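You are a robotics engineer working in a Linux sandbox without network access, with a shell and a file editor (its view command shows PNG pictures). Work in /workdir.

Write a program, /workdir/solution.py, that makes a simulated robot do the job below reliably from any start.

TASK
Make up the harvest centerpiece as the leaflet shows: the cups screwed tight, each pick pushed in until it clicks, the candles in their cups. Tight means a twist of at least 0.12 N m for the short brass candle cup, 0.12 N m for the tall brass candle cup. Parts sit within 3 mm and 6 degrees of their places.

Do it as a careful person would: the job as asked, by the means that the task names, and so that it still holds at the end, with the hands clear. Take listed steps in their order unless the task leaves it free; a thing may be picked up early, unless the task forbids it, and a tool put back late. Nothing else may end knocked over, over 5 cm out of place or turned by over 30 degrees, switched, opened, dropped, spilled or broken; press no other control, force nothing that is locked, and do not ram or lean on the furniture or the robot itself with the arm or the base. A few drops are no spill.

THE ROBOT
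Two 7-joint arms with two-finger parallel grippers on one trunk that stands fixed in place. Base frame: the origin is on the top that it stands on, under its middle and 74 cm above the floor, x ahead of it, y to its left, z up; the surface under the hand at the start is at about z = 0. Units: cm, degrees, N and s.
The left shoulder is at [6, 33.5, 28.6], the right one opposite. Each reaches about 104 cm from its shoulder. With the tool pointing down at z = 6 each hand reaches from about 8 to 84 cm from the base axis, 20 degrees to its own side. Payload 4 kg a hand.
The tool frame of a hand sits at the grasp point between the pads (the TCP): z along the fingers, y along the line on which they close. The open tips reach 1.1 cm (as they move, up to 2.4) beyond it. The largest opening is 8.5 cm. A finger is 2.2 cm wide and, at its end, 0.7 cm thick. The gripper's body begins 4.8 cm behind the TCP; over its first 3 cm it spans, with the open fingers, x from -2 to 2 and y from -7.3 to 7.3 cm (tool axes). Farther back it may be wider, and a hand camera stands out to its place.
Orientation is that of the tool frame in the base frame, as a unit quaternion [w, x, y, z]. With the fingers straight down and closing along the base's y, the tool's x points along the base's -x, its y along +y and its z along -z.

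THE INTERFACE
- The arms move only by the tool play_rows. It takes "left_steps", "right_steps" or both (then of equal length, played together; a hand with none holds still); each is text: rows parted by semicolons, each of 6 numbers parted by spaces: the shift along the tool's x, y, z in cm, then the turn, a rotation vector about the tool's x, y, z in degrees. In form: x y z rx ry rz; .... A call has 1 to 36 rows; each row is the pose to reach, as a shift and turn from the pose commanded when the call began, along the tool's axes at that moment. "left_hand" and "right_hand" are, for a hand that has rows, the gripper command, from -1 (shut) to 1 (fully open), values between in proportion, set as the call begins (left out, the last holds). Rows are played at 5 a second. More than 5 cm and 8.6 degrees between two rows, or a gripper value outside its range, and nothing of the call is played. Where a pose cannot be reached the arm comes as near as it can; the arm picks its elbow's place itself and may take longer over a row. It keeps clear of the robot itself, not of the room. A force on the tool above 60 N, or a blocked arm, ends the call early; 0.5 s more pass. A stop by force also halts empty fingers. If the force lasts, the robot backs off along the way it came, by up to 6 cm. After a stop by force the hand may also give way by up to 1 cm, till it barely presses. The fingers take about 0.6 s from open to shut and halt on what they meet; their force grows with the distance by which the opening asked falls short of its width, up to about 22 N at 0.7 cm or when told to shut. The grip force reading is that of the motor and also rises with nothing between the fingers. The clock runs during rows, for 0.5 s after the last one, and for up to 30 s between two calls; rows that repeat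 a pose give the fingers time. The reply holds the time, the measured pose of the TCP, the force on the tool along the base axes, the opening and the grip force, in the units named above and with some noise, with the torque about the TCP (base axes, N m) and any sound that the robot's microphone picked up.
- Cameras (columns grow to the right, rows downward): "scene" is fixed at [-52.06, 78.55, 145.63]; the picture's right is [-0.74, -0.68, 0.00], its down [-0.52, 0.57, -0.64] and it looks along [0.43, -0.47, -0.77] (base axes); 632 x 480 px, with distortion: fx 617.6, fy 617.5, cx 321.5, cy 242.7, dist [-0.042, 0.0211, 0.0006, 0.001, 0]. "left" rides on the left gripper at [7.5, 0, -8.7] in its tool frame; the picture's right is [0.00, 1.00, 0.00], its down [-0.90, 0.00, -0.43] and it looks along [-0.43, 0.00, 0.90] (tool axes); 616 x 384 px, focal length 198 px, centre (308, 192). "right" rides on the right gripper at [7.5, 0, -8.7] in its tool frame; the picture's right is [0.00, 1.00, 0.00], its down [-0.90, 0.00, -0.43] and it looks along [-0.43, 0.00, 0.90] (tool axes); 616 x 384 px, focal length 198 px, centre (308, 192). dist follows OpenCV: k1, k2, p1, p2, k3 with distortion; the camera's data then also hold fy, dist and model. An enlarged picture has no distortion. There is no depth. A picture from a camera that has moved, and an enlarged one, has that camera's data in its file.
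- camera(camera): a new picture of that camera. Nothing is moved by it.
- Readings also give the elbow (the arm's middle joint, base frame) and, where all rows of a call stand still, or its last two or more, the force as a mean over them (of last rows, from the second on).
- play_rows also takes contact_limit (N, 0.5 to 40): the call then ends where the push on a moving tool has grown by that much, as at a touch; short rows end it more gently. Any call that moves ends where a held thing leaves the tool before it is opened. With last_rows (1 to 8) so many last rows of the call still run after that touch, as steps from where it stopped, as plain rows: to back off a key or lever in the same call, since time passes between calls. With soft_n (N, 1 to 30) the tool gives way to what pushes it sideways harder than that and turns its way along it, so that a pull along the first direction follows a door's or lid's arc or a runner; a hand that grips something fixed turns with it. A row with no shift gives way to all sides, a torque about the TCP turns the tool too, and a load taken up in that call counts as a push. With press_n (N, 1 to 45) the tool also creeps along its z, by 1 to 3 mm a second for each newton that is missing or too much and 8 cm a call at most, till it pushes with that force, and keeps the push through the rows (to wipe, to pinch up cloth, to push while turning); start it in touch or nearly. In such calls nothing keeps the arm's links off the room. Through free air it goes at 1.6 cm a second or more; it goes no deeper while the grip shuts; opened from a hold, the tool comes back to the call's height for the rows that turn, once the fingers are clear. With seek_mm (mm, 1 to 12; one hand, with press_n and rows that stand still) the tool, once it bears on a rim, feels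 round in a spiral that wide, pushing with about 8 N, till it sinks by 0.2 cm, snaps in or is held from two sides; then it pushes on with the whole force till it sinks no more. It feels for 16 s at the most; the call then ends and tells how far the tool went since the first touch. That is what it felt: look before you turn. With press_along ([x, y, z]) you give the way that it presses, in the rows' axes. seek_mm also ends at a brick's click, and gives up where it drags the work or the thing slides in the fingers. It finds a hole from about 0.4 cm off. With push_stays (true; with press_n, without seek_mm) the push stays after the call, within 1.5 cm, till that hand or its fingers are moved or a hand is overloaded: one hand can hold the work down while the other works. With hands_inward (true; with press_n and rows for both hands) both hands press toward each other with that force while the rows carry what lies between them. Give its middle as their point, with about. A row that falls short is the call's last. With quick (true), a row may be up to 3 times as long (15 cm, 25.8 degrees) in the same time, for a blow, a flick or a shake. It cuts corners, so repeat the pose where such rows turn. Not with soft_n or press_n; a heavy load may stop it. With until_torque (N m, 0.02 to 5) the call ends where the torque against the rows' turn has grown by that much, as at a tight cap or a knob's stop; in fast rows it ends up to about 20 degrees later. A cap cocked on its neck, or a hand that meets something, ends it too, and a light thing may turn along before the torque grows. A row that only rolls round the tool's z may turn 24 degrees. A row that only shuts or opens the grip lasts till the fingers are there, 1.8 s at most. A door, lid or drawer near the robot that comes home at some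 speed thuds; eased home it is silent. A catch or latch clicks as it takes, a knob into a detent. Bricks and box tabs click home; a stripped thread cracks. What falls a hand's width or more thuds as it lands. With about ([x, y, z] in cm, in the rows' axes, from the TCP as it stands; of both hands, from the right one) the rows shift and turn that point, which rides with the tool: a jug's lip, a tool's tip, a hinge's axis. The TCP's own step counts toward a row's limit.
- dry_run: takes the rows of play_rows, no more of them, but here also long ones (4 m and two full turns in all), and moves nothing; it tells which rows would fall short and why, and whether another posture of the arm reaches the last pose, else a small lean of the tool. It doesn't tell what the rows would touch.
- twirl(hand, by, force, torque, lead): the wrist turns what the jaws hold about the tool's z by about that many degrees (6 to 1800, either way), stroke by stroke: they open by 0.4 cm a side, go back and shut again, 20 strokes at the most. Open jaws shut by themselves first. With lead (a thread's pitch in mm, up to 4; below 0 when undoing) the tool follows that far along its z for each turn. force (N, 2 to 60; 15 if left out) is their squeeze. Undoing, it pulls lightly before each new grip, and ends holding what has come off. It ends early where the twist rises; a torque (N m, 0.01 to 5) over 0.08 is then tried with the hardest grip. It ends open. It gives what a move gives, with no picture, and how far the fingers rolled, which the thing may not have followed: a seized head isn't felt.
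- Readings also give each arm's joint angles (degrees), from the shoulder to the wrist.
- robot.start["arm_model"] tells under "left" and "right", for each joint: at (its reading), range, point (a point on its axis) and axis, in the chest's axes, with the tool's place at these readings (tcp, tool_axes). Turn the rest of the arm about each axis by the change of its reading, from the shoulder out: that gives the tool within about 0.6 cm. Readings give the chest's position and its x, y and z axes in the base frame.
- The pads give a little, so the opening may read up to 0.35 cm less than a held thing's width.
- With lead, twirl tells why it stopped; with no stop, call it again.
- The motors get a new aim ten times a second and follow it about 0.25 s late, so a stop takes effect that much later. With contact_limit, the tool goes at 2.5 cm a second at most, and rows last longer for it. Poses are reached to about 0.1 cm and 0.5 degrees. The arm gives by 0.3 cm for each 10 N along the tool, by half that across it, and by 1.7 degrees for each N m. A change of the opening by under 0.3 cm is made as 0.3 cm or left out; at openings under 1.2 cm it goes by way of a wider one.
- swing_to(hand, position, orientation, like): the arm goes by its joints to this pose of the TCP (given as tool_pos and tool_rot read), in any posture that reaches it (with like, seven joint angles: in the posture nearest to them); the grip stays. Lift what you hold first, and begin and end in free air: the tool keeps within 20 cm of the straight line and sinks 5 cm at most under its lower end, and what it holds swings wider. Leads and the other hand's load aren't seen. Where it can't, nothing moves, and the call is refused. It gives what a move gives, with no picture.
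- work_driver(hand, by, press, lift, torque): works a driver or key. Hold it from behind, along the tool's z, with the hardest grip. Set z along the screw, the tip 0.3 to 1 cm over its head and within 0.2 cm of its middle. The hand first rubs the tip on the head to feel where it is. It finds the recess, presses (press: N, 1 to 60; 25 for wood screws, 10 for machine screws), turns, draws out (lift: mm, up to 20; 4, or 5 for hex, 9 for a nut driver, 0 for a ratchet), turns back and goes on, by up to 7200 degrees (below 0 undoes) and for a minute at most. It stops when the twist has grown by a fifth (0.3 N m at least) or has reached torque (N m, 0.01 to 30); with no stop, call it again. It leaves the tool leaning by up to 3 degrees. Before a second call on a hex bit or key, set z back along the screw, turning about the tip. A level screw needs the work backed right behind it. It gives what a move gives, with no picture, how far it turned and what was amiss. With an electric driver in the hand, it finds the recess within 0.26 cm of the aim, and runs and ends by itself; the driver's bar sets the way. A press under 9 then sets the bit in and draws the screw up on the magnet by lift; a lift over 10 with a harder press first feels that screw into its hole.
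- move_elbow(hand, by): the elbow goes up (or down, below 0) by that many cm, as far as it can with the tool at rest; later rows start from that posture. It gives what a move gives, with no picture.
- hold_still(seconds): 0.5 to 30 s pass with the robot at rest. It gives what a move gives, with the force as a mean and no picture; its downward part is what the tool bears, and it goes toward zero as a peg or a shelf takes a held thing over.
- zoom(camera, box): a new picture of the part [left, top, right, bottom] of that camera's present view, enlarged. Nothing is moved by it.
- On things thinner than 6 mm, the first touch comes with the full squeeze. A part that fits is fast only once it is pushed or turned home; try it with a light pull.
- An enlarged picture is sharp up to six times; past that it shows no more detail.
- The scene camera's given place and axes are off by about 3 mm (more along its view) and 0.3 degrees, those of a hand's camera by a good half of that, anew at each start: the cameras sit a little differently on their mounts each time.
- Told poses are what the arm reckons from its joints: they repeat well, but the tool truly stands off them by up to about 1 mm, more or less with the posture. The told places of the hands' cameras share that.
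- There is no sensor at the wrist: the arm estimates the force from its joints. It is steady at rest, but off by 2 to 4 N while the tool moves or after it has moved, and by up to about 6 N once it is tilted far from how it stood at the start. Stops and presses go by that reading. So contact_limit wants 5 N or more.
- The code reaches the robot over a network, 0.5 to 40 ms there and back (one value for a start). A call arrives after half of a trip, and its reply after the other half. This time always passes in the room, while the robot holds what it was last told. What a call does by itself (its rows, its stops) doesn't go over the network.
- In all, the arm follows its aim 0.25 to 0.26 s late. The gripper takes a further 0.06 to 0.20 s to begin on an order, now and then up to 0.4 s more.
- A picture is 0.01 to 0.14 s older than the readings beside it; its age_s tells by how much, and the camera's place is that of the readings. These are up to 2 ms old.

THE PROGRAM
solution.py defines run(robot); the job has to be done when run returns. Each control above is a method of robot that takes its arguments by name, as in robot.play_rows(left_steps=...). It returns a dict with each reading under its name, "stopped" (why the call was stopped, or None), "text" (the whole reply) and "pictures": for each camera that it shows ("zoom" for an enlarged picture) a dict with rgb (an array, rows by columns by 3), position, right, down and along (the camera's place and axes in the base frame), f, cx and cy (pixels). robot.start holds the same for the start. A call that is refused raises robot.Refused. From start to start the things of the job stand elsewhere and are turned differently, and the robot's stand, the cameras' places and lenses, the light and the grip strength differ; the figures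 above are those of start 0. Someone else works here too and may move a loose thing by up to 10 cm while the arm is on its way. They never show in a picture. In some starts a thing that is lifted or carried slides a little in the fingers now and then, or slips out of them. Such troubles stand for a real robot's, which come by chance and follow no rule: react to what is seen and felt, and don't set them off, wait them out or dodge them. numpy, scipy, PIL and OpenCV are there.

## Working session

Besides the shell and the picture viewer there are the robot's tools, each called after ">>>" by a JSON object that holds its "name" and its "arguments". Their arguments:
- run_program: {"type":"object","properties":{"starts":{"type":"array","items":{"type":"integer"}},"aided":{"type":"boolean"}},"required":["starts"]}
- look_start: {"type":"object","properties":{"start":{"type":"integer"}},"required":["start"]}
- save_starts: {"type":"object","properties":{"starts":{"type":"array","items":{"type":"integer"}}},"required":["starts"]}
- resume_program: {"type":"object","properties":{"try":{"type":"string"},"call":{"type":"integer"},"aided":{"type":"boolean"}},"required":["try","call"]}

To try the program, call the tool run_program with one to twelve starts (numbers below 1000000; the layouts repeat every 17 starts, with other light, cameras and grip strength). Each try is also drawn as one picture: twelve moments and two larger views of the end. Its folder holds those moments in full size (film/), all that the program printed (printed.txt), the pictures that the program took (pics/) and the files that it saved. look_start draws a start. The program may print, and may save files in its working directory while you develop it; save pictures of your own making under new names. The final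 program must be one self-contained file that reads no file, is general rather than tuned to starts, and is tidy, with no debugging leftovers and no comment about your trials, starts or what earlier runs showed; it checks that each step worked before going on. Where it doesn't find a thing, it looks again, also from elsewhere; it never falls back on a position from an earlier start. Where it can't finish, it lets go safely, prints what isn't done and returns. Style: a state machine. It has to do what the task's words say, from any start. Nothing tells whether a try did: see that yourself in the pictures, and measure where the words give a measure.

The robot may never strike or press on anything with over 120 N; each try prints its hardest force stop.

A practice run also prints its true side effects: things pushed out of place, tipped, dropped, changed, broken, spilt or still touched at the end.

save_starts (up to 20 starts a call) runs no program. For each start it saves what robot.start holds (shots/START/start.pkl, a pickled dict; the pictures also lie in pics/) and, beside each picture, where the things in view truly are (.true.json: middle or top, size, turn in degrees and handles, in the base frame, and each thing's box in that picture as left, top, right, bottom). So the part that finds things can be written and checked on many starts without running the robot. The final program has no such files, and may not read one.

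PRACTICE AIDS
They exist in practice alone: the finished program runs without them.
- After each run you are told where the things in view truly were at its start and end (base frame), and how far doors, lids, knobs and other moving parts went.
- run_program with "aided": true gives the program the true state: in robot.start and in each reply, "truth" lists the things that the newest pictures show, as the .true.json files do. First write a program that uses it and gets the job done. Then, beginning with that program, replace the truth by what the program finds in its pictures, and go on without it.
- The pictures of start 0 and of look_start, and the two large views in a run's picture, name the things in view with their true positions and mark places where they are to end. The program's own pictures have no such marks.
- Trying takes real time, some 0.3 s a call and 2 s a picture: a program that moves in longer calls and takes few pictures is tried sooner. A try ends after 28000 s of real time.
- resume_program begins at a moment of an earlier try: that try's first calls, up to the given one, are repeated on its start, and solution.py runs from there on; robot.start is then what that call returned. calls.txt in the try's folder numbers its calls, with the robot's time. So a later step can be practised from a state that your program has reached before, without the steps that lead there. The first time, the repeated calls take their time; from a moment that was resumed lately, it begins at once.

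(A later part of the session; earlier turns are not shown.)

```bash
cd /workdir && cat src/10_head.py src/20_kin.py src/30_arm.py
```

```text
"""Assemble the harvest centerpiece: screw on the cups, click in the picks, set in the candles.

Units are cm, degrees, N and s.  Places are in the robot's base frame unless a name says otherwise.
"""
from collections import Counter
from dataclasses import dataclass, field
from enum import Enum, auto

import cv2
import numpy as np
from scipy import ndimage
from scipy.optimize import least_squares
from scipy.spatial.transform import Rotation

UP = np.array([0.0, 0.0, 1.0])
TOOL_DOWN = np.diag([-1.0, 1.0, -1.0])


def unit(v):
    v = np.asarray(v, float)
    return v / np.linalg.norm(v, axis=-1, keepdims=True)


def spin(axis, degrees):
    """Rotation matrices about a unit axis, for one angle or an array of angles."""
    a = np.radians(np.asarray(degrees, float))[..., None, None]
    k = np.array([[0, -axis[2], axis[1]], [axis[2], 0, -axis[0]], [-axis[1], axis[0], 0]])
    return np.eye(3) + np.sin(a) * k + (1 - np.cos(a)) * (k @ k)


def attitude(heading, lean=0.0):
    """Tool axes with the camera facing along `heading` and the fingers leaning that way by `lean`."""
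    return spin(UP, heading) @ spin([0, -1, 0], lean) @ TOOL_DOWN


def angle_between(a, b):
    return float(np.degrees(np.arccos(np.clip(unit(a) @ unit(b), -1, 1))))


class Trouble(Exception):
    """A step did not work; the state machine decides what to do about it."""


# ---------------------------------------------------------------- kinematics and clearance

class Chain:
    """Kinematics of one arm, for many postures at once."""

    def __init__(self, model, chest):
        self.readings = np.array(model["at"], float)
        self.limits = np.array(model["range"], float)
        self.points = np.array(model["point"], float) + chest
        self.axes = unit(model["axis"])
        self.tcp = np.array(model["tcp"], float) + chest
        self.tool = Rotation.from_matrix(np.array(model["tool_axes"], float).T).as_matrix()
        self.shoulder = np.array([*self.points[0, :2], self.points[1, 2]])
        self.upper = np.linalg.norm(self.points[3] - self.points[1])
        self.fore = np.linalg.norm(self.points[5] - self.points[3])
        self.hand = np.linalg.norm(self.tcp - self.points[5])
        self.sense = np.sign(self.axes[0, 2])

    def forward(self, q):
        """TCP places, tool axes, joint places and joint axes."""
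        q = np.atleast_2d(q)
        turn, shift = np.tile(np.eye(3), (len(q), 1, 1)), np.zeros((len(q), 3))
        points, axes = np.empty((len(q), 7, 3)), np.empty((len(q), 7, 3))
        for i in range(7):
            points[:, i] = turn @ self.points[i] + shift
            axes[:, i] = turn @ self.axes[i]
            turn = turn @ spin(self.axes[i], q[:, i] - self.readings[i])
            shift = points[:, i] - turn @ self.points[i]
        return turn @ self.tcp + shift, turn @ self.tool, points, axes

    def inverse(self, place, axes):
        """Elbow-up postures for the poses, and by how many degrees each stays inside its limits."""
        place, axes = np.reshape(place, (-1, 3)), np.reshape(axes, (-1, 3, 3))
        wrist = place - self.hand * axes[:, :, 2] - self.shoulder
        span = np.linalg.norm(wrist, axis=1)
        a, b = self.upper, self.fore
        bend = np.degrees(np.arccos(np.clip((span ** 2 - a * a - b * b) / (2 * a * b), -1, 0.999)))
        rise = np.degrees(np.arccos(np.clip((span ** 2 + a * a - b * b) / (2 * a * span), -1, 1)))
        bearing = np.degrees(np.arctan2(wrist[:, 1], wrist[:, 0]))
        pitch = np.degrees(np.arccos(wrist[:, 2] / span)) - rise
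        forearm = spin(UP, bearing) @ spin([0, 1, 0], pitch + bend)
        rest = forearm.transpose(0, 2, 1) @ axes @ spin(UP, 180)
        q = np.stack([self.sense * bearing, pitch, 0 * span, bend,
                      -self.sense * np.degrees(np.arctan2(rest[:, 1, 2], rest[:, 0, 2])),
                      np.degrees(np.arccos(np.clip(rest[:, 2, 2], -1, 1))),
                      -self.sense * np.degrees(np.arctan2(rest[:, 2, 1], -rest[:, 2, 0]))], axis=1)
        free = [0, 1, 3, 4, 5, 6]
        for _ in range(5):
            tcp, tool, points, hinges = self.forward(q)
            twist = Rotation.from_matrix(axes @ tool.transpose(0, 2, 1)).as_rotvec()
            error = np.concatenate([(place - tcp) / 30, twist], axis=1)
            jac = np.concatenate([np.cross(hinges, tcp[:, None] - points) / 30, hinges], axis=2)[:, free]
            step = np.linalg.solve(jac @ jac.transpose(0, 2, 1) + 1e-5 * np.eye(6), jac @ error[..., None])
            q[:, free] += np.degrees(np.clip(step[..., 0], -0.2, 0.2))
        q = (q + 180) % 360 - 180
        room = np.minimum(q - self.limits[:, 0], self.limits[:, 1] - q).min(axis=1)
        room = np.minimum(room, np.minimum(q[:, 3] - 8, q[:, 5] - 8))
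        return q, np.where(np.linalg.norm(error, axis=1) < 2e-3, room, -99.0)

    def spheres(self, q, opening=8.5, load=()):
        """Balls that cover the hand, its load, the forearm and the upper arm: centres and radii."""
        tcp, tool, points, _ = self.forward(q)
        balls = np.array(hand_balls(opening) + list(load))
        along = np.linspace(0, 1, 8)[None, :, None]
        centres = [tcp[:, None] + np.einsum("nij,sj->nsi", tool, balls[:, :3]),
                   points[:, 5:6] + along * (points[:, 3:4] - points[:, 5:6]),
                   points[:, 3:4] + along[:, 1:] * (points[:, 1:2] - points[:, 3:4])]
        radii = [balls[:, 3], [5.3, 4.3, 4.3, 4.3, 4.4, 4.6, 5.2, 6.3], [5.6, 5, 5, 5, 5, 5.6, 6.2]]
        return np.concatenate(centres, axis=1), np.concatenate(radii)


def finger_reach(opening):
    """How far the finger tips stand beyond the TCP."""
    return 2.45 - 1.35 * (opening / 8.5) ** 2.5


def hand_balls(opening):
    """The gripper, its camera and the wrist as balls (x, y, z, radius) in the tool frame."""
    tip, half = finger_reach(opening), opening / 2
    balls = [(0, 0, z, 4.0) for z in (-12.5, -16, -20, -24, -27)]
    balls += [(0, 0, -6.9, 2.1), (-4.6, 0, -9, 1.7), (-4.6, 0, -11, 1.7), (8, 0, -9.7, 2), (5.3, 0, -11.5, 1)]
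    balls += [(5.5, y, -14.8, 2.1) for y in (-3, 0, 3)]
    for s in (-1, 1):
        balls += [(x, s * (half + 0.6), tip - back, 0.7) for x in (-0.5, 0.5) for back in (0.6, 1.7, 2.9)]
        balls += [(x, s * (half + 0.8), tip - 4.5, 1.0) for x in (-1, 1)]
        balls += [(0, s * (half + 2.0), tip - 5.2, 1.4), (0, s * (half / 2 + 4.1), tip / 2 - 6.4, 1.5),
                  (0, s * 5.8, -7.9, 1.6), (0, s * 2.4, -7, 2.1)]
    return balls


class Space:
    """What an arm has to keep clear of: rods, boxes and the flat bounds of the work place."""

    def __init__(self, rods=(), boxes=(), bounds=()):
        self.rods, self.boxes, self.bounds = list(rods), list(boxes), list(bounds)

    def __add__(self, other):
        return Space(self.rods + other.rods, self.boxes + other.boxes, self.bounds + other.bounds)

    def distance(self, points):
        nearest = np.full(points.shape[:-1], 99.0)
        for a, b, radius in self.rods:
            nearest = np.minimum(nearest, rod_distance(points, np.asarray(a), np.asarray(b)) - radius)
        for centre, axes, half in self.boxes:
            out = np.abs((points - centre) @ axes) - half
            gap = np.linalg.norm(np.maximum(out, 0), axis=-1) + np.minimum(out.max(axis=-1), 0)
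            nearest = np.minimum(nearest, gap)
        for normal, offset in self.bounds:
            nearest = np.minimum(nearest, points @ np.asarray(normal, float) - offset)
        return nearest

    def crossed(self, origin, points):
        """Which of the straight lines from the origin to the points pass through a rod or a box."""
        ways = points - origin
        hit = np.zeros(len(points), bool)
        for a, b, radius in self.rods:
            for centre in np.linspace(a, b, int(np.linalg.norm(np.subtract(b, a)) / radius * 1.5) + 2):
                hit |= rod_distance(centre, origin, points) < radius
        for centre, axes, half in self.boxes:
            start, local = (origin - centre) @ axes, ways @ axes + 1e-9
            low, high = (-half - start) / local, (half - start) / local
            enter, leave = np.minimum(low, high).max(axis=1), np.maximum(low, high).min(axis=1)
            hit |= (enter < leave) & (enter < 1) & (leave > 0)
        return hit


def rod_distance(points, a, b):
    way, rel = b - a, points - a
    share = np.clip((rel * way).sum(axis=-1) / ((way * way).sum(axis=-1) + 1e-9), 0, 1)
    return np.linalg.norm(rel - share[..., None] * way, axis=-1)


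# The robot's own parts are drawn 1 cm too large, since it keeps that far from itself.
POST = Space(rods=[((-0.5, 0, 10), (-16.4, 0, 73), 2.8), ((-16.4, 0, 73), (-13, 0, 97), 8.0),
                   ((0, 0, -1), (0, 0, 0), 5.6), ((0, 0, 0), (0, 0, 7), 4.4)],
             boxes=[(np.array([-1.8, 0, 9.1]), np.eye(3), np.array([10.2, 3.2, 2.1]))])


def column(chain):
    """The part of an arm that never moves out of the way."""
    return Space(rods=[(chain.shoulder * [1, 1, 0], chain.shoulder - [0, 0, 3], 5.8),
                       (chain.shoulder, chain.shoulder, 7.2)])


def body(chain, q):
    """A resting arm as an obstacle."""
    tcp, tool, points, _ = (a[0] for a in chain.forward(q))
    return column(chain) + Space(rods=[
        (points[1], points[3], 6.4), (points[3], points[3], 7.4), (points[3], points[5], 5.8),
        (points[5], tcp - 6 * tool[:, 2], 6.0), (tcp + tool @ [0, -4, -3], tcp + tool @ [0, 4, -3], 5.5),
        (tcp + tool @ [6, 0, -11], tcp + tool @ [5, 0, -14], 6.0)])


def clearances(chain, q, space, opening=8.5, load=()):
    """For each posture, the gap of each ball to the space and to the arm's own column and upper arm."""
    centres, radii = chain.spheres(q, opening, load)
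    gaps = space.distance(centres)
    outer = centres[:, :-14]
    own = np.minimum(column(chain).distance(outer), rod_distance(outer, centres[:, -8:-7], centres[:, -1:]) - 6.0)
    gaps[:, :-14] = np.minimum(gaps[:, :-14], own)
    return gaps - radii


# ---------------------------------------------------------------- moving an arm

class Router:
    """Finds a way for an arm's joints round all obstacles, by growing a tree from each end."""
    MARGIN = 2.5
    WEIGHTS = np.array([2, 2, 1, 2, 1, 1, 0.5])
    dice = np.random.default_rng(0)

    def __init__(self, arm, goal, space):
        self.arm, self.space, self.ends = arm, space, np.array([arm.joints, goal])
        self.end_gaps = arm.gaps(self.ends, space) - 0.15

    def clear(self, starts, stops):
        """Which straight legs keep their distance; near the ends they may be as close as the ends are."""
        starts, stops = np.broadcast_arrays(np.atleast_2d(starts), np.atleast_2d(stops))
        ok = np.ones(len(starts), bool)
        for spacing in (12, 1.0):
            if ok.any():
                count = int(np.abs((stops - starts)[ok] * self.WEIGHTS / 2).max() / spacing) + 3
                q = np.linspace(starts[ok], stops[ok], count, axis=1)
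                away = np.abs(q[:, :, None] - self.ends)[..., :6].max(axis=-1)
                need = np.minimum((self.end_gaps + 0.06 * away).min(axis=-1), self.MARGIN)
                ok[ok] = (self.arm.gaps(q.reshape(-1, 7), self.space).reshape(need.shape) >= need).all(axis=1)
        return ok

    def nearest(self, nodes, postures):
        return np.argmin(np.linalg.norm((postures[:, None] - nodes) * self.WEIGHTS, axis=2), axis=1)

    def grow(self, tree, spread):
        """Add branches of random lengths to a tree, a list of paths from its root, and return them."""
        tips, limits = np.array([path[-1] for path in tree]), self.arm.chain.limits
        aims = self.ends[0] + self.dice.random((48, 1)) * (self.ends[1] - self.ends[0])
        aims += spread * self.dice.normal(size=(48, 7)) * [1, 0.8, 0, 1, 0.5, 1, 1.5]
        aims = np.clip(aims, limits[:, 0] + 7, limits[:, 1] - 3)
        stems = self.nearest(tips, aims)
        way = aims - tips[stems]
        aims = tips[stems] + way * np.minimum(1, self.dice.uniform(3, 25, (48, 1)) / np.abs(way).max(axis=1)[:, None])
        branches = [tree[k] + [aim] for k, aim, ok in zip(stems, aims, self.clear(tips[stems], aims)) if ok]
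        tree += branches
        return branches

    def shortened(self, path):
        stops, k = [], 0
        while k < len(path) - 1:
            k += 1 + max(np.flatnonzero(self.clear(path[k], path[k + 1:])), default=0)
            stops.append(path[k])
        return stops

    def find(self):
        """The postures to pass, the goal last; each leg is a straight line of the joints."""
        if self.clear(*self.ends)[0]:
            return [self.ends[1]]
        trees = [[[self.ends[0]]], [[self.ends[1]]]]
        for turn in range(70):
            branches, other = self.grow(trees[turn % 2], 12 + turn / 2), trees[1 - turn % 2]
            if branches:
                tips, far = np.array([path[-1] for path in branches]), np.array([path[-1] for path in other])
                mates = self.nearest(far, tips)
                paths = [np.array(path + other[k][::-1])[::-1 if turn % 2 else 1]
                         for path, k, ok in zip(branches, mates, self.clear(tips, far[mates])) if ok]
                if paths:
                    return self.shortened(min(paths, key=lambda p: np.abs(np.diff(p, axis=0) * self.WEIGHTS).sum()))
        raise Trouble(f"no clear way for the {self.arm.side} arm")


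class Arm:
    """One arm with its gripper: readings, short straight moves and planned swings."""

    def __init__(self, robot, side, readings):
        self.robot, self.side, self.readings = robot, side, readings
        self.chain = Chain(robot.start["arm_model"][side], np.array(robot.start["chest position"], float))
        self.load, self.heard = (), ""

    def read(self, name):
        return np.array(self.readings[f"{self.side}_{name}"], float)

    @property
    def place(self):
        return self.read("tool_pos")

    @property
    def axes(self):
        return Rotation.from_quat(np.roll(self.read("tool_rot"), -1)).as_matrix()

    @property
    def joints(self):
        return self.read("joint angles")

    @property
    def opening(self):
        return float(self.read("width"))

    def call(self, control, **arguments):
        try:
            reply = getattr(self.robot, control)(**arguments)
        except self.robot.Refused as refusal:
            raise Trouble(f"{control} of the {self.side} arm was refused: {refusal}") from None
        self.readings.update({k: v for k, v in reply.items() if k.startswith(("left_", "right_"))})
        self.heard += "".join(line for line in reply["text"].splitlines() if line.startswith("heard"))
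        return reply

    def rows(self, place, axes, step, rest):
        """The straight way to a pose as rows for play_rows, with `rest` rows that stand still."""
        shift = self.axes.T @ (place - self.place)
        turn = Rotation.from_matrix(self.axes.T @ axes).as_rotvec(degrees=True)
        count = int(np.clip(np.ceil(max(np.linalg.norm(shift) / step, np.linalg.norm(turn) / 5)), 1, 36 - rest))
        shares = list(np.arange(1, count + 1) / count) + [1.0] * rest
        return "; ".join(" ".join(f"{v:.3f}" for v in s * np.r_[shift, turn]) for s in shares)

    def move(self, place=None, axes=None, step=2.0, rest=1, opening=None, **options):
        place = self.place if place is None else np.asarray(place, float)
        axes = self.axes if axes is None else axes
        options[f"{self.side}_steps"] = self.rows(place, axes, step, rest)
        if opening is not None:
            options[f"{self.side}_hand"] = float(np.clip(opening / 4.26 - 1, -1, 1))
        return self.call("play_rows", **options)

    def go(self, place, axes=None, within=0.3, step=2.0, **options):
        """Move through free air and make sure that the pose was reached."""
        axes = self.axes if axes is None else axes
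        for _ in range(3):
            reply = self.move(place, axes, step, **options)
            if reply["stopped"]:
                raise Trouble(reply["stopped"])
            if np.linalg.norm(self.place - place) <= within:
                return
        if np.linalg.norm(self.place - place) > 0.3:
            raise Trouble(f"the {self.side} arm falls short of {np.round(place, 1)}")

    def fingers(self, opening):
        return self.move(opening=opening, rest=4)

    def gaps(self, q, space):
        return clearances(self.chain, q, space, self.opening, self.load).min(axis=1)

    def swing(self, goal, space):
        """Go to a posture by the joints, round everything in the space."""
        for stop in Router(self, np.asarray(goal, float), space).find():
            start = self.joints
            way = self.chain.forward(np.linspace(start, stop, 20))[0]
            bulge = max(rod_distance(way, way[0], way[-1]).max() / 10, (way[[0, -1], 2].min() - way[:, 2].min()) / 3)
            for q in np.linspace(start, stop, int(np.ceil(np.sqrt(max(bulge, 1e-3)))) + 1)[1:]:
                if np.abs(q - self.joints).max() < 0.5:
                    continue
                tcp, tool = (a[0] for a in self.chain.forward(q)[:2])
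                reply = self.call("swing_to", hand=self.side, position=tcp.tolist(), like=q.tolist(),
                                  orientation=np.roll(Rotation.from_matrix(tool).as_quat(), 1).tolist())
                if reply["stopped"]:
                    raise Trouble(reply["stopped"])
```

```bash
cd /workdir && cat src/40_things.py src/50_view.py src/52_fixtures.py
```

```text
# ---------------------------------------------------------------- the things of the job

@dataclass(frozen=True)
class Kind:
    """A kind of part.  All are round about an axis that runs from the foot to the top."""
    name: str
    family: str
    colour: str
    outline: tuple      # (height above the foot, radius)
    grip: float         # height above the foot at which the fingers take it
    width: float        # opening that the fingers read there

    @property
    def height(self):
        return self.outline[-1][0]

    @property
    def radius(self):
        return max(r for _, r in self.outline)

    def radius_at(self, height):
        return np.interp(height, *np.transpose(self.outline))


STEM = ((0, 0.1), (0.3, 0.27), (2.4, 0.28))
PUMPKIN = STEM + ((3.1, 0.6), (3.6, 1.4), (4.3, 1.95), (5.1, 2.1), (5.9, 1.9), (6.6, 1.1), (6.8, 0.3), (7.7, 0.2))
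PEONY = STEM + ((3.1, 0.6), (3.6, 1.4), (4.4, 2.0), (5.3, 2.15), (6.2, 1.95), (6.9, 1.3), (7.2, 0.6))
TAPER = ((0, 0.9), (0.2, 1.05), (3, 1.05), (13, 0.88), (14.2, 0.25), (14.8, 0.08))
SHORT_CUP = Kind("short cup", "cup", "gold",
                 ((0, 1.5), (0.2, 1.5), (0.9, 0.75), (1.3, 0.75), (1.7, 1.38), (3.9, 1.38), (4.2, 1.5)), 3.5, 2.88)
TALL_CUP = Kind("tall cup", "cup", "gold",
                ((0, 1.5), (0.2, 1.5), (0.9, 0.7), (2.2, 0.7), (2.8, 1.05), (3.5, 0.7), (4.2, 1.38), (6.3, 1.38),
                 (6.6, 1.5)), 5.9, 2.88)
LEAF = Kind("leaf pick", "pick", "green",
            STEM + ((2.5, 0.7), (3.6, 0.7), (4.6, 1.3), (6.2, 1.7), (8, 1.3), (9.6, 0.3)), 5.9, 3.45)
YELLOW_PUMPKIN = Kind("yellow pumpkin", "pick", "gold", PUMPKIN, 5.8, 4.11)
ORANGE_PUMPKIN = Kind("orange pumpkin", "pick", "orange", PUMPKIN, 5.8, 4.11)
PURPLE_PEONY = Kind("purple peony", "pick", "purple", PEONY, 5.9, 4.2)
PINK_PEONY = Kind("pink peony", "pick", "pink", PEONY, 5.9, 4.2)
RED_CANDLE = Kind("red candle", "candle", "red", TAPER, 11.0, 1.8)
CREAM_CANDLE = Kind("cream candle", "candle", "cream", TAPER, 11.0, 1.8)


@dataclass(frozen=True)
class Seat:
    """A place on the board: u runs along it to the right, v across it to the back."""
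    stage: int          # number of the leaflet's picture
    kind: Kind
    u: float
    v: float
    mouth: float        # height of the stud's top, the eyelet or the cup's rim
    floor: float        # height of the part's foot when it is home


BOARD_TOP, THREAD, PITCH = 3.0, 0.38, 1.25
SEATS = (Seat(2, SHORT_CUP, -12, 2.2, 3.8, 3.0), Seat(2, SHORT_CUP, 12, 2.2, 3.8, 3.0),
         Seat(3, TALL_CUP, 0, 2.2, 3.8, 3.0),
         Seat(4, LEAF, -6, 2.7, 3.1, 0.6), Seat(4, LEAF, 6, 2.7, 3.1, 0.6),
         Seat(5, YELLOW_PUMPKIN, 4.7, -2.8, 3.1, 0.6), Seat(5, ORANGE_PUMPKIN, -14, -2.8, 3.1, 0.6),
         Seat(6, PINK_PEONY, -4.7, -2.8, 3.1, 0.6), Seat(6, PURPLE_PEONY, 14, -2.8, 3.1, 0.6),
         Seat(7, CREAM_CANDLE, -12, 2.2, 7.2, 5.0), Seat(7, RED_CANDLE, 0, 2.2, 9.6, 7.4),
         Seat(7, CREAM_CANDLE, 12, 2.2, 7.2, 5.0))


@dataclass(eq=False)
class Part:
    kind: Kind
    foot: np.ndarray
    axis: np.ndarray = field(default_factory=UP.copy)

    def at(self, height):
        return self.foot + np.multiply.outer(height, self.axis)

    @property
    def upright(self):
        return self.axis[2] > 0.9

    def balls(self):
        heights = np.arange(0.6, self.kind.height, 0.9)
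        radii = np.minimum(self.kind.radius_at(heights), np.minimum(heights, self.kind.height - heights) + 0.6)
        return np.column_stack([self.at(heights), radii])

    def space(self):
        r = self.kind.radius
        return Space(rods=[(self.at(r), self.at(self.kind.height - (0.5 if self.kind.family == "cup" else 1) * r), r)])


@dataclass(eq=False)
class Block:
    """A box that stands on the table: the board or a holder."""
    size: tuple
    pose: np.ndarray    # x, y and turn

    @property
    def axes(self):
        return spin(UP, self.pose[2])

    def point(self, local):
        return np.asarray(local, float) @ self.axes.T + [*self.pose[:2], 0]

    def space(self):
        half = np.array(self.size) / 2
        return Space(boxes=[(self.point([0, 0, half[2]]), self.axes, half)])


class Leaflet(Block):
    """The leaflet's stand: a tent whose front leans back."""

    def space(self):
        half = np.array(self.size) / 2
        slope = np.hypot(15.3, self.size[2]) / 2
        front = self.axes @ spin([1, 0, 0], 60)
        return Space(boxes=[(self.point([0, -2, half[2]]), front, np.array([half[0], slope, 0.5])),
                            (self.point([0, 7.5, half[2]]), self.axes, np.array([half[0], 2.2, half[2]]))])


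BOARD_SIZE, PICK_HOLDER_SIZE, CANDLE_HOLDER_SIZE = (35, 11.6, BOARD_TOP), (12.4, 19.6, 2.8), (17, 5.6, 2.6)
LEAFLET_SIZE = (42, 19.3, 26.5)
FRONT_LIMIT, RIGHT_LIMIT = 65.0, -44.0


class Scene:
    """What is known of the table."""

    def __init__(self):
        self.board, self.holders, self.leaflet = None, [], None
        self.loose, self.seated = [], []

    def seat_point(self, seat, height):
        return self.board.point([seat.u, seat.v, height])

    def space(self, without=None):
        """Everything but one part, inside bounds that keep the arms off the partitions round the table."""
        right = min([RIGHT_LIMIT] + [part.foot[1] - 15 for part in self.loose if part.upright])
        space = POST + Space(bounds=[(UP, 0), ((-1, 0, 0), -FRONT_LIMIT), ((0, 1, 0), right)])
        if self.board is None:
            unseen = Block((50, 200, LEAFLET_SIZE[2]), np.array([FRONT_LIMIT - 20, 0, 0]))
            return space + unseen.space() + Space(bounds=[(UP, CREAM_CANDLE.height)])
        parts = self.loose + [Part(seat.kind, self.seat_point(seat, seat.floor)) for seat in self.seated]
        for thing in [self.board, self.leaflet, *self.holders, *parts]:
            if thing is not None and thing is not without:
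                space = space + thing.space()
        return space


# ---------------------------------------------------------------- pictures

# Each colour is a line of (log red/green, log green/blue), counted from the table's grey, and a spread round it.
COLOURS = {"grey": ([(-0.03, -0.06), (0.015, 0.03)], 0.03), "cream": ([(0.06, 0.13), (0.13, 0.28)], 0.025),
           "wood": ([(0.15, 0.19), (0.27, 0.43)], 0.03), "brown": ([(0.24, 0.17), (0.34, 0.42)], 0.035),
           "gold": ([(0.19, 0.55), (0.26, 1.2), (0.42, 2.1), (0.66, 1.6)], 0.075),
           "orange": ([(0.64, 0.55), (0.8, 1.15)], 0.08), "pink": ([(0.36, 0.03), (0.6, 0.08)], 0.06),
           "red": ([(0.55, 0.05), (0.98, 0.12)], 0.07), "purple": ([(0.35, -0.35), (0.75, -0.65)], 0.1),
           "green": ([(-0.1, 0.3), (-0.17, 1.0)], 0.075)}
CHROMA_STEPS = np.arange(-1.28, 2.56, 0.01)


def colour_tables():
    """For each colour, how surely each chroma belongs to it."""
    grid = np.stack(np.meshgrid(CHROMA_STEPS, CHROMA_STEPS, indexing="ij"), axis=-1)
    likeness = {}
    for name, (line, spread) in COLOURS.items():
        line = np.array(line)
        gap = np.min([rod_distance(grid, a, b) for a, b in zip(line, line[1:])], axis=0)
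        likeness[name] = (1 + (gap / spread) ** 2 / 6) ** -4
    total = sum(likeness.values()) + 1e-3
    return {name: np.minimum(like / total * (1.6 if name in ("pink", "red") else 1), 1).astype(np.float32)
            for name, like in likeness.items()}


COLOUR_TABLES = colour_tables()


def blur(image, sigma):
    return cv2.GaussianBlur(np.asarray(image, np.float32), (0, 0), sigma)


def lookup(image, pixels):
    """The image's values at any array of pixel places."""
    flat = pixels.reshape(-1, 2).astype(np.float32)
    padded = np.zeros((-(-len(flat) // 256) * 256, 2), np.float32)
    padded[:len(flat)] = flat
    values = cv2.remap(image, padded.reshape(-1, 256, 2), None, cv2.INTER_LINEAR, borderMode=cv2.BORDER_REPLICATE)
    return values.reshape(len(padded), -1)[:len(flat)].reshape(pixels.shape[:-1] + image.shape[2:])


def plane(xs, ys, z=0.0):
    """A level grid of points, indexed by x and then y."""
    x, y = np.meshgrid(xs, ys, indexing="ij")
    return np.stack([x, y, np.full_like(x, z, dtype=float)], axis=-1)


class Eye:
    """A hand camera, with what has been learnt of its mounting and its colour cast."""
    PLACE = np.array([7.5, 0, -8.7])
    AXES = np.column_stack([[0, 1, 0], unit([-0.903, 0, -0.43]), unit([-0.43, 0, 0.903])])

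    def __init__(self, arm, other):
        self.arm, self.other = arm, other
        self.error = np.zeros(6)    # shift and turn in its own axes
        self.calibrated, self.grey = False, None
        picture = arm.robot.start["pictures"][arm.side]
        self.f, self.size = picture["f"], np.array(picture["rgb"].shape[1::-1])

    def look(self, point=None, enlarge=1.0):
        """A picture of the whole view, or an enlarged one round a point."""
        if point is None:
            return View(self.arm.call("camera", camera=self.arm.side)["pictures"][self.arm.side], self)
        ray = ((point - self.arm.place) @ self.arm.axes - self.PLACE) @ self.AXES
        half = self.size / 2 / enlarge
        middle = np.clip(self.size / 2 + self.f * ray[:2] / ray[2], half, self.size - half)
        box = np.r_[middle - half, middle + half].tolist()
        return View(self.arm.call("zoom", camera=self.arm.side, box=box)["pictures"]["zoom"], self)

    def blockers(self):
        """The parts of the robot that can be in the way of its view."""
        arm = self.arm
        tip, half = finger_reach(arm.opening), arm.opening / 2
        boxes = [((0, 0, -10), (3.6, 4.5, 3.4))]
        for s in (-1, 1):
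            boxes += [((0, s * (half + 0.7), tip - 1.9), (1.15, 0.7, 1.95)),
                      ((0, s * (half * 0.4 + 4.9), tip - 6.7), (2, 3.9 - half * 0.35, 3.3))]
        joints = arm.chain.forward(arm.joints)[2][0]
        return POST + body(self.other.chain, self.other.joints) + column(arm.chain) + Space(
            rods=[(joints[1], joints[3], 5.5)],
            boxes=[(arm.place + arm.axes @ centre, arm.axes, np.array(size)) for centre, size in boxes])


class View:
    """One picture and the geometry that goes with it."""

    def __init__(self, picture, eye):
        self.eye, self.blockers = eye, eye.blockers()
        self.rgb = np.asarray(picture["rgb"], np.float32)
        self.f, self.centre = picture["f"], np.array([picture["cx"], picture["cy"]]) - 0.5
        self.told_place = np.array(picture["position"], float)
        self.told_axes = np.column_stack([picture["right"], picture["down"], picture["along"]])
        logs = np.log(blur(self.rgb, 0.9) + 4)
        self.chroma = logs[..., :2] - logs[..., 1:]
        self.shade = np.log(self.rgb.mean(axis=2) + 8)

    @property
    def place(self):
        return self.told_place + self.told_axes @ self.eye.error[:3]

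    @property
    def axes(self):
        return self.told_axes @ Rotation.from_rotvec(self.eye.error[3:], degrees=True).as_matrix()

    def project(self, points):
        rel = (points - self.place) @ self.axes
        return self.centre + self.f * rel[..., :2] / np.maximum(rel[..., 2:], 0.01)

    def scale(self, point):
        """Pixels to a centimetre at that point."""
        return self.f / np.linalg.norm(point - self.place, axis=-1)

    def sees(self, points, more=Space()):
        """Which points lie in the picture with nothing in front of them."""
        pixels = self.project(points)
        seen = ((pixels > 1) & (pixels < np.array(self.rgb.shape[1::-1]) - 2)).all(axis=-1)
        seen[seen] = ~(self.blockers + more).crossed(self.place, points[seen])
        return seen

    def share(self, *colours):
        """For each pixel, how surely it has one of the colours."""
        index = np.clip(np.rint((self.chroma - self.eye.grey - CHROMA_STEPS[0]) * 100), 0, len(CHROMA_STEPS) - 1)
        return sum(COLOUR_TABLES[name] for name in colours)[tuple(np.moveaxis(index.astype(int), -1, 0))]

    def sample(self, image, points):
        return lookup(image, self.project(points))


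def blend(views, images, points, more=Space()):
    """The mean of what the views show at the points, and how many of them see each."""
    seen = np.array([view.sees(points, more) for view in views])
    values = np.array([view.sample(image, points) for view, image in zip(views, images)])
    count = seen.sum(axis=0)
    return (values * seen).sum(axis=0) / np.maximum(count, 1), count


def best_of(score, middle, spread, rounds=6, count=200):
    """The parameters with the highest score, sought by sampling ever closer round the best."""
    dice, best = np.random.default_rng(0), np.array(middle, float)
    shape = np.diag(np.asarray(spread, float))
    for _ in range(rounds):
        tries = best + dice.normal(size=(count, len(shape))) @ shape
        tries[0] = best
        scores = score(tries)
        elite = tries[np.argsort(-scores)[:count // 10]]
        best = elite[0]
        shape = np.vstack([(elite - elite.mean(axis=0)) / np.sqrt(len(elite)), 0.25 * shape])
        shape = np.linalg.qr(shape, mode="r")
    return best, scores.max()


# ---------------------------------------------------------------- finding the leaflet, the board and the holders

TABLE_XS, TABLE_YS = np.arange(-8, 56, 0.5), np.arange(-58, 72, 0.5)
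EYELETS = np.array([(seat.u, seat.v, seat.mouth) for seat in SEATS if seat.kind.family == "pick"])


def find_leaflet(views):
    """The leaning plane on which the views agree best about a printed pattern."""
    prints = [np.clip(blur(view.shade, 1.5) - blur(view.shade, 5), -0.15, 0.15) for view in views]
    across, up = np.arange(-60, 61.0), np.arange(1, 30.0)
    best = (0, None)
    for turn in np.arange(-126, -53, 3.0):
        axes = spin(UP, turn)
        face = plane(across, up) @ (axes @ spin([1, 0, 0], 60)).T
        for x in np.arange(24, 60, 1.0):
            points = face + [x, 0, 0]
            values = np.array([view.sample(image, points) for view, image in zip(views, prints)])
            agreement = (values.sum(axis=0) ** 2 - (values ** 2).sum(axis=0)).sum(axis=1)
            sums = ndimage.uniform_filter1d(agreement, 41, mode="constant")
            k = np.argmax(sums)
            if sums[k] > best[0]:
                centre = axes @ [across[k], LEAFLET_SIZE[1] / 2, 0] + [x, 0, 0]
                best = sums[k], np.array([*centre[:2], turn])
    return None if best[1] is None else Leaflet(LEAFLET_SIZE, best[1])


def find_block(inside, around, size):
    """The rectangle of that size with most of one table map inside it and of another round it, and its score."""
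    best = (-np.inf, None)
    offsets = plane(*[np.arange(-21, 21.1, 0.5)] * 2)
    for turn in np.arange(-180, 0, 2.0):
        beyond = (np.abs(offsets @ spin(UP, turn))[..., :2] - np.array(size[:2]) / 2).max(axis=-1)
        core, ring = np.clip(0.5 - beyond * 2, 0, 1), 1.0 * ((beyond > 0.4) & (beyond < 2))
        score = sum(cv2.filter2D(np.float32(image), -1, mask / mask.sum(), borderType=cv2.BORDER_CONSTANT)
                    for image, mask in ((inside, core), (around, ring))) - 1
        i, j = np.unravel_index(np.argmax(score), score.shape)
        if score[i, j] > best[0]:
            best = score[i, j], Block(size, np.array([TABLE_XS[i], TABLE_YS[j], turn]))
    return best[1], best[0]


def hole_likeness(view, pixels_per_cm):
    """High where a small dark spot lies in a brighter ring."""
    return blur(view.shade, 0.55 * pixels_per_cm) - blur(view.shade, 0.17 * pixels_per_cm)


def turn_board(views, board):
    """Settle the rough board on its eyelets, which also tell its front from its back."""
    xs = np.arange(-21, 21, 0.15)
    grid = board.point(plane(xs, xs[70:-70], EYELETS[0, 2]))
    likeness = blend(views, [hole_likeness(view, view.scale(board.point([0, 0, 3]))) for view in views], grid)[0]
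    likeness = np.float32(np.minimum(likeness, 0.3))
    shifts = plane(np.arange(-2.5, 2.5, 0.12), np.arange(-1.5, 1.5, 0.12)).reshape(-1, 1, 3)
    best = (-np.inf, None)
    for turn in np.add.outer([0, 180], np.arange(-4, 4.1, 0.5)).ravel():
        local = (shifts + EYELETS @ spin(UP, turn).T)[..., :2]
        scores = lookup(likeness, (local - [xs[0], xs[70]])[..., ::-1] / 0.15).mean(axis=1)
        k = np.argmax(scores)
        if scores[k] > best[0]:
            best = scores[k], np.array([*board.point(shifts[k, 0])[:2], board.pose[2] + turn])
    return Block(BOARD_SIZE, best[1])


def eyelet_pixels(view, board):
    """The eyelets that the view shows, with the pixel at the middle of each hole."""
    found = []
    offsets = plane(*[np.arange(-1.2, 1.21, 0.04)] * 2)
    for local in EYELETS[view.sees(board.point(EYELETS))]:
        points = board.point(local + offsets)
        patch = view.sample(view.shade, points)
        likeness = (blur(patch, 12) - blur(patch, 4)) * (np.linalg.norm(offsets, axis=-1) < 0.75)
        peak = np.unravel_index(np.argmax(likeness), patch.shape)
        middle = offsets[peak]
        for _ in range(3):
            radius = np.linalg.norm(offsets - middle, axis=-1)
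            dark, ring = patch[radius < 0.15].mean(), np.percentile(patch[(radius > 0.45) & (radius < 0.6)], 20)
            weight = np.clip((ring - patch) / max(ring - dark, 0.05) * 2.5 - 0.75, 0, 1) * (radius < 0.52)
            middle = np.tensordot(weight, offsets, 2) / max(weight.sum(), 1e-6)
        if ring - dark > 0.3:
            found.append((local, view.project(board.point(local + middle))))
    return found


def calibrate_eye(eye, views, board):
    """Fit the camera's mounting and the board's pose to the eyelets seen with the hand rolled different ways."""
    sightings = [(view, local, pixel) for view in views for local, pixel in eyelet_pixels(view, board)]
    if len(sightings) < 10:
        raise Trouble("the board's eyelets are not seen")

    def misses(values):
        board.pose, eye.error = values[:3], values[3:]
        pixels = np.array([view.project(board.point(local)) - pixel for view, local, pixel in sightings])
        return np.r_[pixels.ravel() / 0.3, eye.error / 0.2]

    fit = least_squares(misses, np.r_[board.pose, np.zeros(6)], loss="soft_l1", f_scale=1.5, diff_step=1e-5)
    if np.median(np.abs(misses(fit.x)[:-6])) > 2:
        eye.error = np.zeros(6)
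        raise Trouble("the eyelets do not fit the board")
    eye.calibrated = True
```

```bash
cd /workdir && cat src/60_plan.py src/80_job.py
```

```text
# ---------------------------------------------------------------- choosing how to take and place a part

PARKED = np.array([0, -15, 0, 60, 0, 100, 0.0])
HEADINGS = np.arange(-180, 180, 10.0)
LEANS = {"cup": {0: 0}, "pick": {20: 0, 15: 0.2, 25: 0.3, 30: 0.8, 35: 1.2, 42: 3, 8: 3},
         "candle": {10: 0, 0: 0.3, 18: 0.3, 25: 1, 32: 3}}
HANDOVER_LEANS = {0: 0, 12: 0.5, -12: 0.8, 22: 1, -22: 1.5, 32: 3}
LYING_LEANS = {45: 0, 52: 0.2, 60: 0.8, 68: 2}
OPEN_BY, HOVER = 2.0, 1.8
CRAMPED, DETOUR = 5.5, 2.0


def upright_frame(axis):
    """The smallest rotation that takes UP to the axis."""
    hinge = np.cross(UP, axis)
    return spin(unit(hinge) if np.linalg.norm(hinge) > 1e-9 else [1, 0, 0], angle_between(UP, axis))


@dataclass
class Hold:
    """Where a part lies in the tool frame."""
    kind: Kind
    foot: np.ndarray
    axis: np.ndarray

    @classmethod
    def of(cls, part, place, axes):
        return cls(part.kind, axes.T @ (part.foot - place), axes.T @ part.axis)

    def part(self, place, axes):
        return Part(self.kind, place + axes @ self.foot, axes @ self.axis)

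    def standing(self, foot, axes):
        """The tool poses nearest to the given axes that stand the part upright on `foot`."""
        lean = upright_frame(np.reshape(axes, (-1, 3, 3))[0] @ self.axis).T
        level = np.reshape(axes, (-1, 3, 3))[0]
        axes = axes @ level.T @ lean @ level
        return foot - axes @ self.foot, axes


@dataclass
class Stance:
    """A tool pose at a part or a seat, and the posture at the top of the straight way down to it."""
    cost: float
    place: np.ndarray = None
    axes: np.ndarray = None
    rise: float = 0.0
    posture: np.ndarray = None


@dataclass
class Plan:
    cost: float
    arm: Arm = None
    part: Part = None
    take: Stance = None
    seat: Seat = None
    spot: np.ndarray = None     # a place on the table, where the part can't go straight to its seat


def best_stance(arm, places, axes, space, opening, rise, sweep=0):
    """Of the tool poses, the one with the most room for the joints and round the arm, there and above."""
    cost = np.zeros(len(places))
    for height in (0, rise / 2, rise):
        q, room = arm.chain.inverse(places + height * UP, axes)
        gaps = clearances(arm.chain, q, space, opening)
        cost += np.exp(-np.maximum(gaps, 0)).sum(axis=1) / 3 + 5 * np.exp(-np.maximum(room, 0) / 6)
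        cost[(room < 1.5) | (gaps.min(axis=1) < 0.1)] = np.inf
        if sweep and height == 0:
            for roll in (-sweep, -sweep / 2, sweep / 2, sweep):
                rolled = q + [0, 0, 0, 0, 0, 0, roll]
                cost += np.exp(-clearances(arm.chain, rolled, space, opening).min(axis=1).clip(-2, 9))
                cost += 2 * (np.abs(rolled[:, 6]) > 172)
        if np.isinf(cost).all():
            return Stance(np.inf)
    cost += np.abs(q[:, 6] - arm.joints[6]) / 300
    k = np.argmin(cost)
    return Stance(cost[k], places[k], axes[k], rise, q[k])


class Planner:
    """Picks the arm, the heading and the lean, with the other arm taken to be parked."""

    def __init__(self, arms, scene):
        self.arms, self.scene = arms, scene

    def space(self, arm, without=None):
        other = next(a for a in self.arms if a is not arm)
        return self.scene.space(without) + body(other.chain, PARKED)

    def grasps(self, part, lean):
        """Tool poses that hold the part at this lean: all round a standing one, from above a lying one."""
        kind = part.kind
        if part.upright:
            axes = upright_frame(part.axis) @ attitude(HEADINGS, lean)
            return np.tile(part.at(kind.grip), (len(axes), 1)), axes
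        across = unit(np.cross(UP, part.axis))
        over = np.cross(part.axis, across)
        axes = np.column_stack([-over, across, part.axis]) @ attitude(0, lean)
        grip = part.at(kind.lying_grip)
        tip = finger_reach(kind.width) * -axes[2, 2] + 1.15 * abs(axes[2, 0])
        back = max(0, (tip + 0.25 - grip[2]) / -axes[2, 2])
        return (grip - back * axes[:, 2])[None], axes[None]

    def taking(self, arm, part, lean):
        kind = part.kind
        places, axes = self.grasps(part, lean)
        top = part.balls()[:, 2].max() + 0.8
        rise = max(top - places[0, 2] + 3.6, 4.5)
        return best_stance(arm, places, axes, self.space(arm, part), kind.width + OPEN_BY, rise)

    def placing(self, arm, hold, foot, mouth, without=None, screwed=False):
        """The stance that stands a held part on `foot`, coming down from above the seat's mouth."""
        kind = hold.kind
        lean = np.degrees(np.arctan2(-hold.axis[0], -hold.axis[2]))
        places, axes = hold.standing(foot, attitude(HEADINGS, lean))
        rise = max(mouth + HOVER - foot[2], foot[2] + kind.height - places[0, 2] + 3.0)
        return best_stance(arm, places, axes, self.space(arm, without), kind.width + 1.5, rise, 100 * screwed)

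    def seating(self, arm, hold, seat, without=None):
        foot = self.scene.seat_point(seat, seat.floor)
        return self.placing(arm, hold, foot, seat.mouth, without, screwed=seat.kind.family == "cup")

    def direct(self, part, seat):
        best = Plan(np.inf)
        if not part.upright and part.kind.family == "cup":
            return best
        for arm in self.arms:
            for lean, dislike in (LEANS[part.kind.family] if part.upright else LYING_LEANS).items():
                take = self.taking(arm, part, lean)
                if take.cost + dislike < best.cost:
                    put = self.seating(arm, Hold.of(part, take.place, take.axes), seat, part)
                    if take.cost + dislike + put.cost < best.cost:
                        best = Plan(take.cost + dislike + put.cost, arm, part, take, seat)
        return best

    def free_spots(self, part):
        """Places on the table between the arms with room round them, the roomiest first."""
        grid = np.array([(x, y, 0.0) for x in np.arange(8, 40, 2.0) for y in np.arange(-22, 23, 2.0)])
        space = self.scene.space(part)
        room = Space(space.rods, space.boxes).distance(grid + 2 * UP)
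        reach = np.min([np.linalg.norm((grid - arm.chain.shoulder)[:, :2], axis=1) for arm in self.arms], axis=0)
        worth = np.minimum(room, 9) + np.minimum(reach, 29) / 2 - np.linalg.norm(grid - part.foot, axis=1) / 12
        spots = []
        for k in np.argsort(-worth):
            if room[k] > 4 and len(spots) < 8 and all(np.linalg.norm(grid[k] - s) > 4.5 for s in spots):
                spots.append(grid[k])
        return spots

    def by_the_table(self, part, seat):
        """Stand a cup somewhere else, from where an arm can take it straight to its stud."""
        best = Plan(np.inf)
        takes = [(arm, self.taking(arm, part, lean), dislike) for arm in self.arms
                 for lean, dislike in (HANDOVER_LEANS if part.upright else LYING_LEANS).items()]
        takes = sorted((t for t in takes if np.isfinite(t[1].cost)), key=lambda t: t[1].cost + t[2])[:4]
        pose = part.foot, part.axis
        for spot in self.free_spots(part) if takes else ():
            part.foot, part.axis = spot, UP
            onward = self.direct(part, seat).cost + DETOUR
            part.foot, part.axis = pose
            for arm, take, dislike in takes:
                if onward + take.cost + dislike < best.cost:
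                    put = self.placing(arm, Hold.of(part, take.place, take.axes), spot, 0, part)
                    if onward + take.cost + dislike + put.cost < best.cost:
                        best = Plan(onward + take.cost + dislike + put.cost, arm, part, take, seat, spot)
        return best

    def choose(self, seats):
        """The easiest way to fill one of the seats."""
        pairs = [(part, seat) for seat in seats for part in self.scene.loose if part.kind is seat.kind]
        plans = [Plan(np.inf)] + [self.direct(part, seat) for part, seat in pairs]
        if all(plan.cost > CRAMPED for plan in plans):
            plans += [self.by_the_table(part, seat) for part, seat in pairs if part.kind.family == "cup"]
        return min(plans, key=lambda plan: plan.cost)


# ---------------------------------------------------------------- the state machine

class State(Enum):
    SURVEY = auto()
    CHOOSE = auto()
    APPROACH = auto()
    GRASP = auto()
    CARRY = auto()
    AIM = auto()
    SET_DOWN = auto()
    SCREW = auto()
    CLICK = auto()
    STAND = auto()
    RELEASE = auto()
    CHECK = auto()
    RECOVER = auto()
    FINISH = auto()


LOOKOUTS = {"left": (((24, 50, 35), 170), ((26, 20, 35), -120)), "right": (((24, 2, 35), 150), ((24, -22, 35), -150))}
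TWIST = 0.22
MOST_TROUBLES = 4


class Job:
    """Each state is a method that does one step, checks it and names the next state."""

    def __init__(self, robot):
        readings = dict(robot.start)
        self.arms = [Arm(robot, side, readings) for side in ("left", "right")]
        self.scene = Scene()
        self.planner = Planner(self.arms, self.scene)
        self.sight = Sight(self.arms, self.scene)
        self.plan, self.hold, self.put = None, None, None
        self.troubles = Counter()

    def run(self):
        state = State.SURVEY
        while state is not None:
            try:
                state = getattr(self, state.name.lower())()
            except Trouble as trouble:
                print(f"{state.name.lower()}: {trouble}")
                self.troubles[self.plan and self.plan.seat] += 1
                state = None if state is State.FINISH else State.FINISH if self.troubles[None] > 3 else State.RECOVER

    @property
    def arm(self):
        return self.plan.arm

    def other(self, arm):
        return next(a for a in self.arms if a is not arm)

    def space(self, arm):
        return self.scene.space() + body(self.other(arm).chain, self.other(arm).joints)

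    def park(self, arm):
        goal = np.append(PARKED[:6], np.clip(arm.joints[6], -120, 120))
        if np.abs(goal - arm.joints).max() > 3:
            arm.swing(goal, self.space(arm))

    def reach(self, arm, stance):
        """Bring the hand to the top of a stance's way down."""
        self.park(self.other(arm))
        arm.swing(stance.posture, self.space(arm))
        arm.go(stance.place + stance.rise * UP, stance.axes)

    def held_foot(self):
        return self.hold.part(self.arm.place, self.arm.axes).foot

    def take_hold(self, hold):
        self.hold = hold
        self.arm.load = [tuple(ball) for ball in Part(hold.kind, hold.foot, hold.axis).balls()]

    def open_seats(self):
        """The seats of the earliest leaflet picture that is not yet done."""
        empty = [s for s in SEATS if s not in self.scene.seated and self.troubles[s] < MOST_TROUBLES]
        cups = [s.u for s in self.scene.seated if s.kind.family == "cup"]
        empty = [s for s in empty if s.kind.family != "candle" or s.u in cups]
        return [s for s in empty if s.stage == empty[0].stage]

    def survey(self):
        """Look over the whole table with both hand cameras."""
        views = []
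        if self.scene.board is None:
            for arm in self.arms:
                arm.go(np.append(arm.place[:2], max(arm.place[2], 34)), within=2, step=4)
        for arm in self.arms:
            self.park(self.other(arm))
            if arm.opening < 8:
                arm.fingers(8.5)
            for place, heading in LOOKOUTS[arm.side]:
                arm.swing(arm.chain.inverse(place, attitude(heading))[0][0], self.space(arm))
                views += self.sight.overview(arm)
        self.sight.read_table(views)
        for arm in self.arms[::-1]:
            if not self.sight.calibrated(arm):
                self.calibrate(arm)
        return State.CHOOSE

    def calibrate(self, arm):
        """Roll the camera round over the board to learn how it sits on the hand."""
        self.park(self.other(arm))
        spots = self.scene.board.point([(u, v, 21) for u in (0, -4, 4, 8) for v in (0, 4)])
        postures = [arm.chain.inverse(spot, attitude(0))[0][0] for spot in spots]
        rolls = [np.array([np.append(q[:6], roll) for roll in (-100, 0, 100)]) for q in postures]
        rolls = max(rolls, key=lambda q: min(arm.gaps(q, self.space(arm)).min(), 3, (143 - q[0, 3]) / 2))
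        views = []
        for posture in sorted(rolls, key=lambda q: -q[6] * arm.joints[6]):
            arm.swing(posture, self.space(arm))
            views.append(self.sight.board_view(arm))
        self.sight.calibrate(arm, views)

    def choose(self):
        seats = self.open_seats()
        if not seats:
            return State.FINISH
        self.plan = self.planner.choose(seats)
        if np.isinf(self.plan.cost):
            self.plan.seat = seats[0]
            raise Trouble(f"no {seats[0].kind.name} is seen within reach")
        return State.APPROACH

    def approach(self):
        """Hover over the part and measure where it is now."""
        part, take = self.plan.part, self.plan.take
        self.arm.fingers(part.kind.width + OPEN_BY)
        self.reach(self.arm, take)
        expected = part.at(part.kind.grip)
        self.sight.locate(self.arm, part)
        shift = part.at(part.kind.grip) - expected
        if np.linalg.norm(shift) > 0.8:
            return State.CHOOSE
        take.place = take.place + shift
        return State.GRASP

    def grasp(self):
        arm, part, take = self.arm, self.plan.part, self.plan.take
        arm.go(take.place + take.rise * UP, take.axes, within=0.1)
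        arm.go(take.place, take.axes, within=0.06, step=0.5, contact_limit=12)
        arm.fingers(0)
        if abs(arm.opening - part.kind.width) > 0.6:
            raise Trouble(f"the fingers did not close on the {part.kind.name}")
        hold = Hold.of(part, arm.place, arm.axes)
        hold.foot[1] = 0
        self.scene.loose.remove(part)
        self.take_hold(hold)
        arm.go(take.place + take.rise * UP, take.axes, within=0.5, step=1)
        self.take_hold(self.sight.held(arm, hold))
        return State.CARRY

    def goal(self):
        """Where the held part's foot is to end, and the height of the mouth that it has to pass."""
        seat = self.plan.seat
        if self.plan.spot is not None:
            return self.plan.spot, 0.0
        return self.scene.seat_point(seat, seat.floor), seat.mouth

    def carry(self):
        screwed = self.plan.spot is None and self.hold.kind.family == "cup"
        self.put = self.planner.placing(self.arm, self.hold, *self.goal(), screwed=screwed)
        if np.isinf(self.put.cost):
            raise Trouble(f"the {self.hold.kind.name} can't be placed as it is held")
        self.reach(self.arm, self.put)
        return State.AIM

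    def aim(self):
        """Measure the seat and the held part, and line them up."""
        arm = self.arm
        if self.plan.spot is None:
            self.sight.measure_board(arm, self.plan.seat)
        self.take_hold(self.sight.held(arm, self.hold))
        foot, mouth = self.goal()
        place, axes = self.hold.standing(foot, arm.axes)
        self.put.place, self.put.axes = place, axes
        arm.go(place + (mouth + 0.5 - foot[2]) * UP, axes, within=0.04, step=0.6)
        if self.plan.spot is not None:
            return State.SET_DOWN
        return {"cup": State.SCREW, "pick": State.CLICK, "candle": State.STAND}[self.hold.kind.family]

    def press(self, force, **options):
        return self.arm.move(rest=6, press_n=force, press_along=list(self.arm.axes.T @ -UP), **options)

    def lower(self, height):
        """Lower the held part till its foot is at that height; feel round if it stops on a rim."""
        for _ in range(2):
            self.arm.move(self.put.place + (height - 0.15 - self.goal()[0][2]) * UP, self.put.axes,
                          step=0.3, contact_limit=7)
            if self.held_foot()[2] < height + 0.2:
                return
        self.press(8, seek_mm=5)
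        if self.held_foot()[2] > height + 0.25:
            raise Trouble(f"the {self.hold.kind.name} does not go into its seat")

    def set_down(self):
        self.lower(0.0)
        self.scene.loose.append(Part(self.hold.kind, self.held_foot() * [1, 1, 0]))
        return State.RELEASE

    def screw(self):
        """Set the cup on its stud and turn it till the twist rises, then try the twist once more."""
        arm, rolled = self.arm, 0.0
        self.lower(self.plan.seat.floor + THREAD)
        self.press(5)
        for _ in range(5):
            reply = arm.call("twirl", hand=arm.side, by=1300, force=20, torque=TWIST, lead=PITCH)
            turn = abs(reply["fingers rolled"])
            rolled += turn
            if "twist" in (reply["stopped"] or "") and turn < 45 and rolled > 0.8 * 360 * THREAD * 10 / PITCH:
                return State.RELEASE
            if rolled > 2000:
                break
        raise Trouble(f"the {self.hold.kind.name} does not come tight")

    def click(self):
        """Push the pick in, harder and harder, till it is heard to click."""
        self.arm.heard = ""
        self.lower(self.plan.seat.floor + 0.7)
        for force in (10, 15, 19, 23):
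            if "snap" not in self.arm.heard:
                self.press(force)
        if "snap" not in self.arm.heard:
            raise Trouble(f"the {self.hold.kind.name} does not click")
        self.press(9)
        return State.RELEASE

    def stand(self):
        self.lower(self.plan.seat.floor)
        self.press(6)
        return State.RELEASE

    def release(self):
        arm = self.arm
        arm.fingers(self.hold.kind.width + 1.5)
        self.hold, arm.load = None, ()
        if self.plan.spot is None:
            self.scene.seated.append(self.plan.seat)
        arm.go(arm.place + self.put.rise * UP, within=0.5, step=1)
        return State.CHECK

    def check(self):
        if self.plan.spot is None:
            self.sight.confirm(self.arm, self.plan.seat)
        else:
            self.sight.locate(self.arm, self.scene.loose[-1])
        return State.CHOOSE

    def recover(self):
        for arm in self.arms:
            if arm.place[2] < 20:
                arm.fingers(min(arm.opening + 1.5, 8.5))
                arm.load = ()
                arm.move(arm.place + 6 * UP, step=1)
            arm.load = ()
        self.hold = None
        return State.SURVEY

    def finish(self):
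        for arm in self.arms:
            self.park(arm)
        missing = [seat.kind.name for seat in SEATS if seat not in self.scene.seated]
        print("not done: " + ", ".join(missing) if missing else "the centerpiece is done")


def run(robot):
    Job(robot).run()
```

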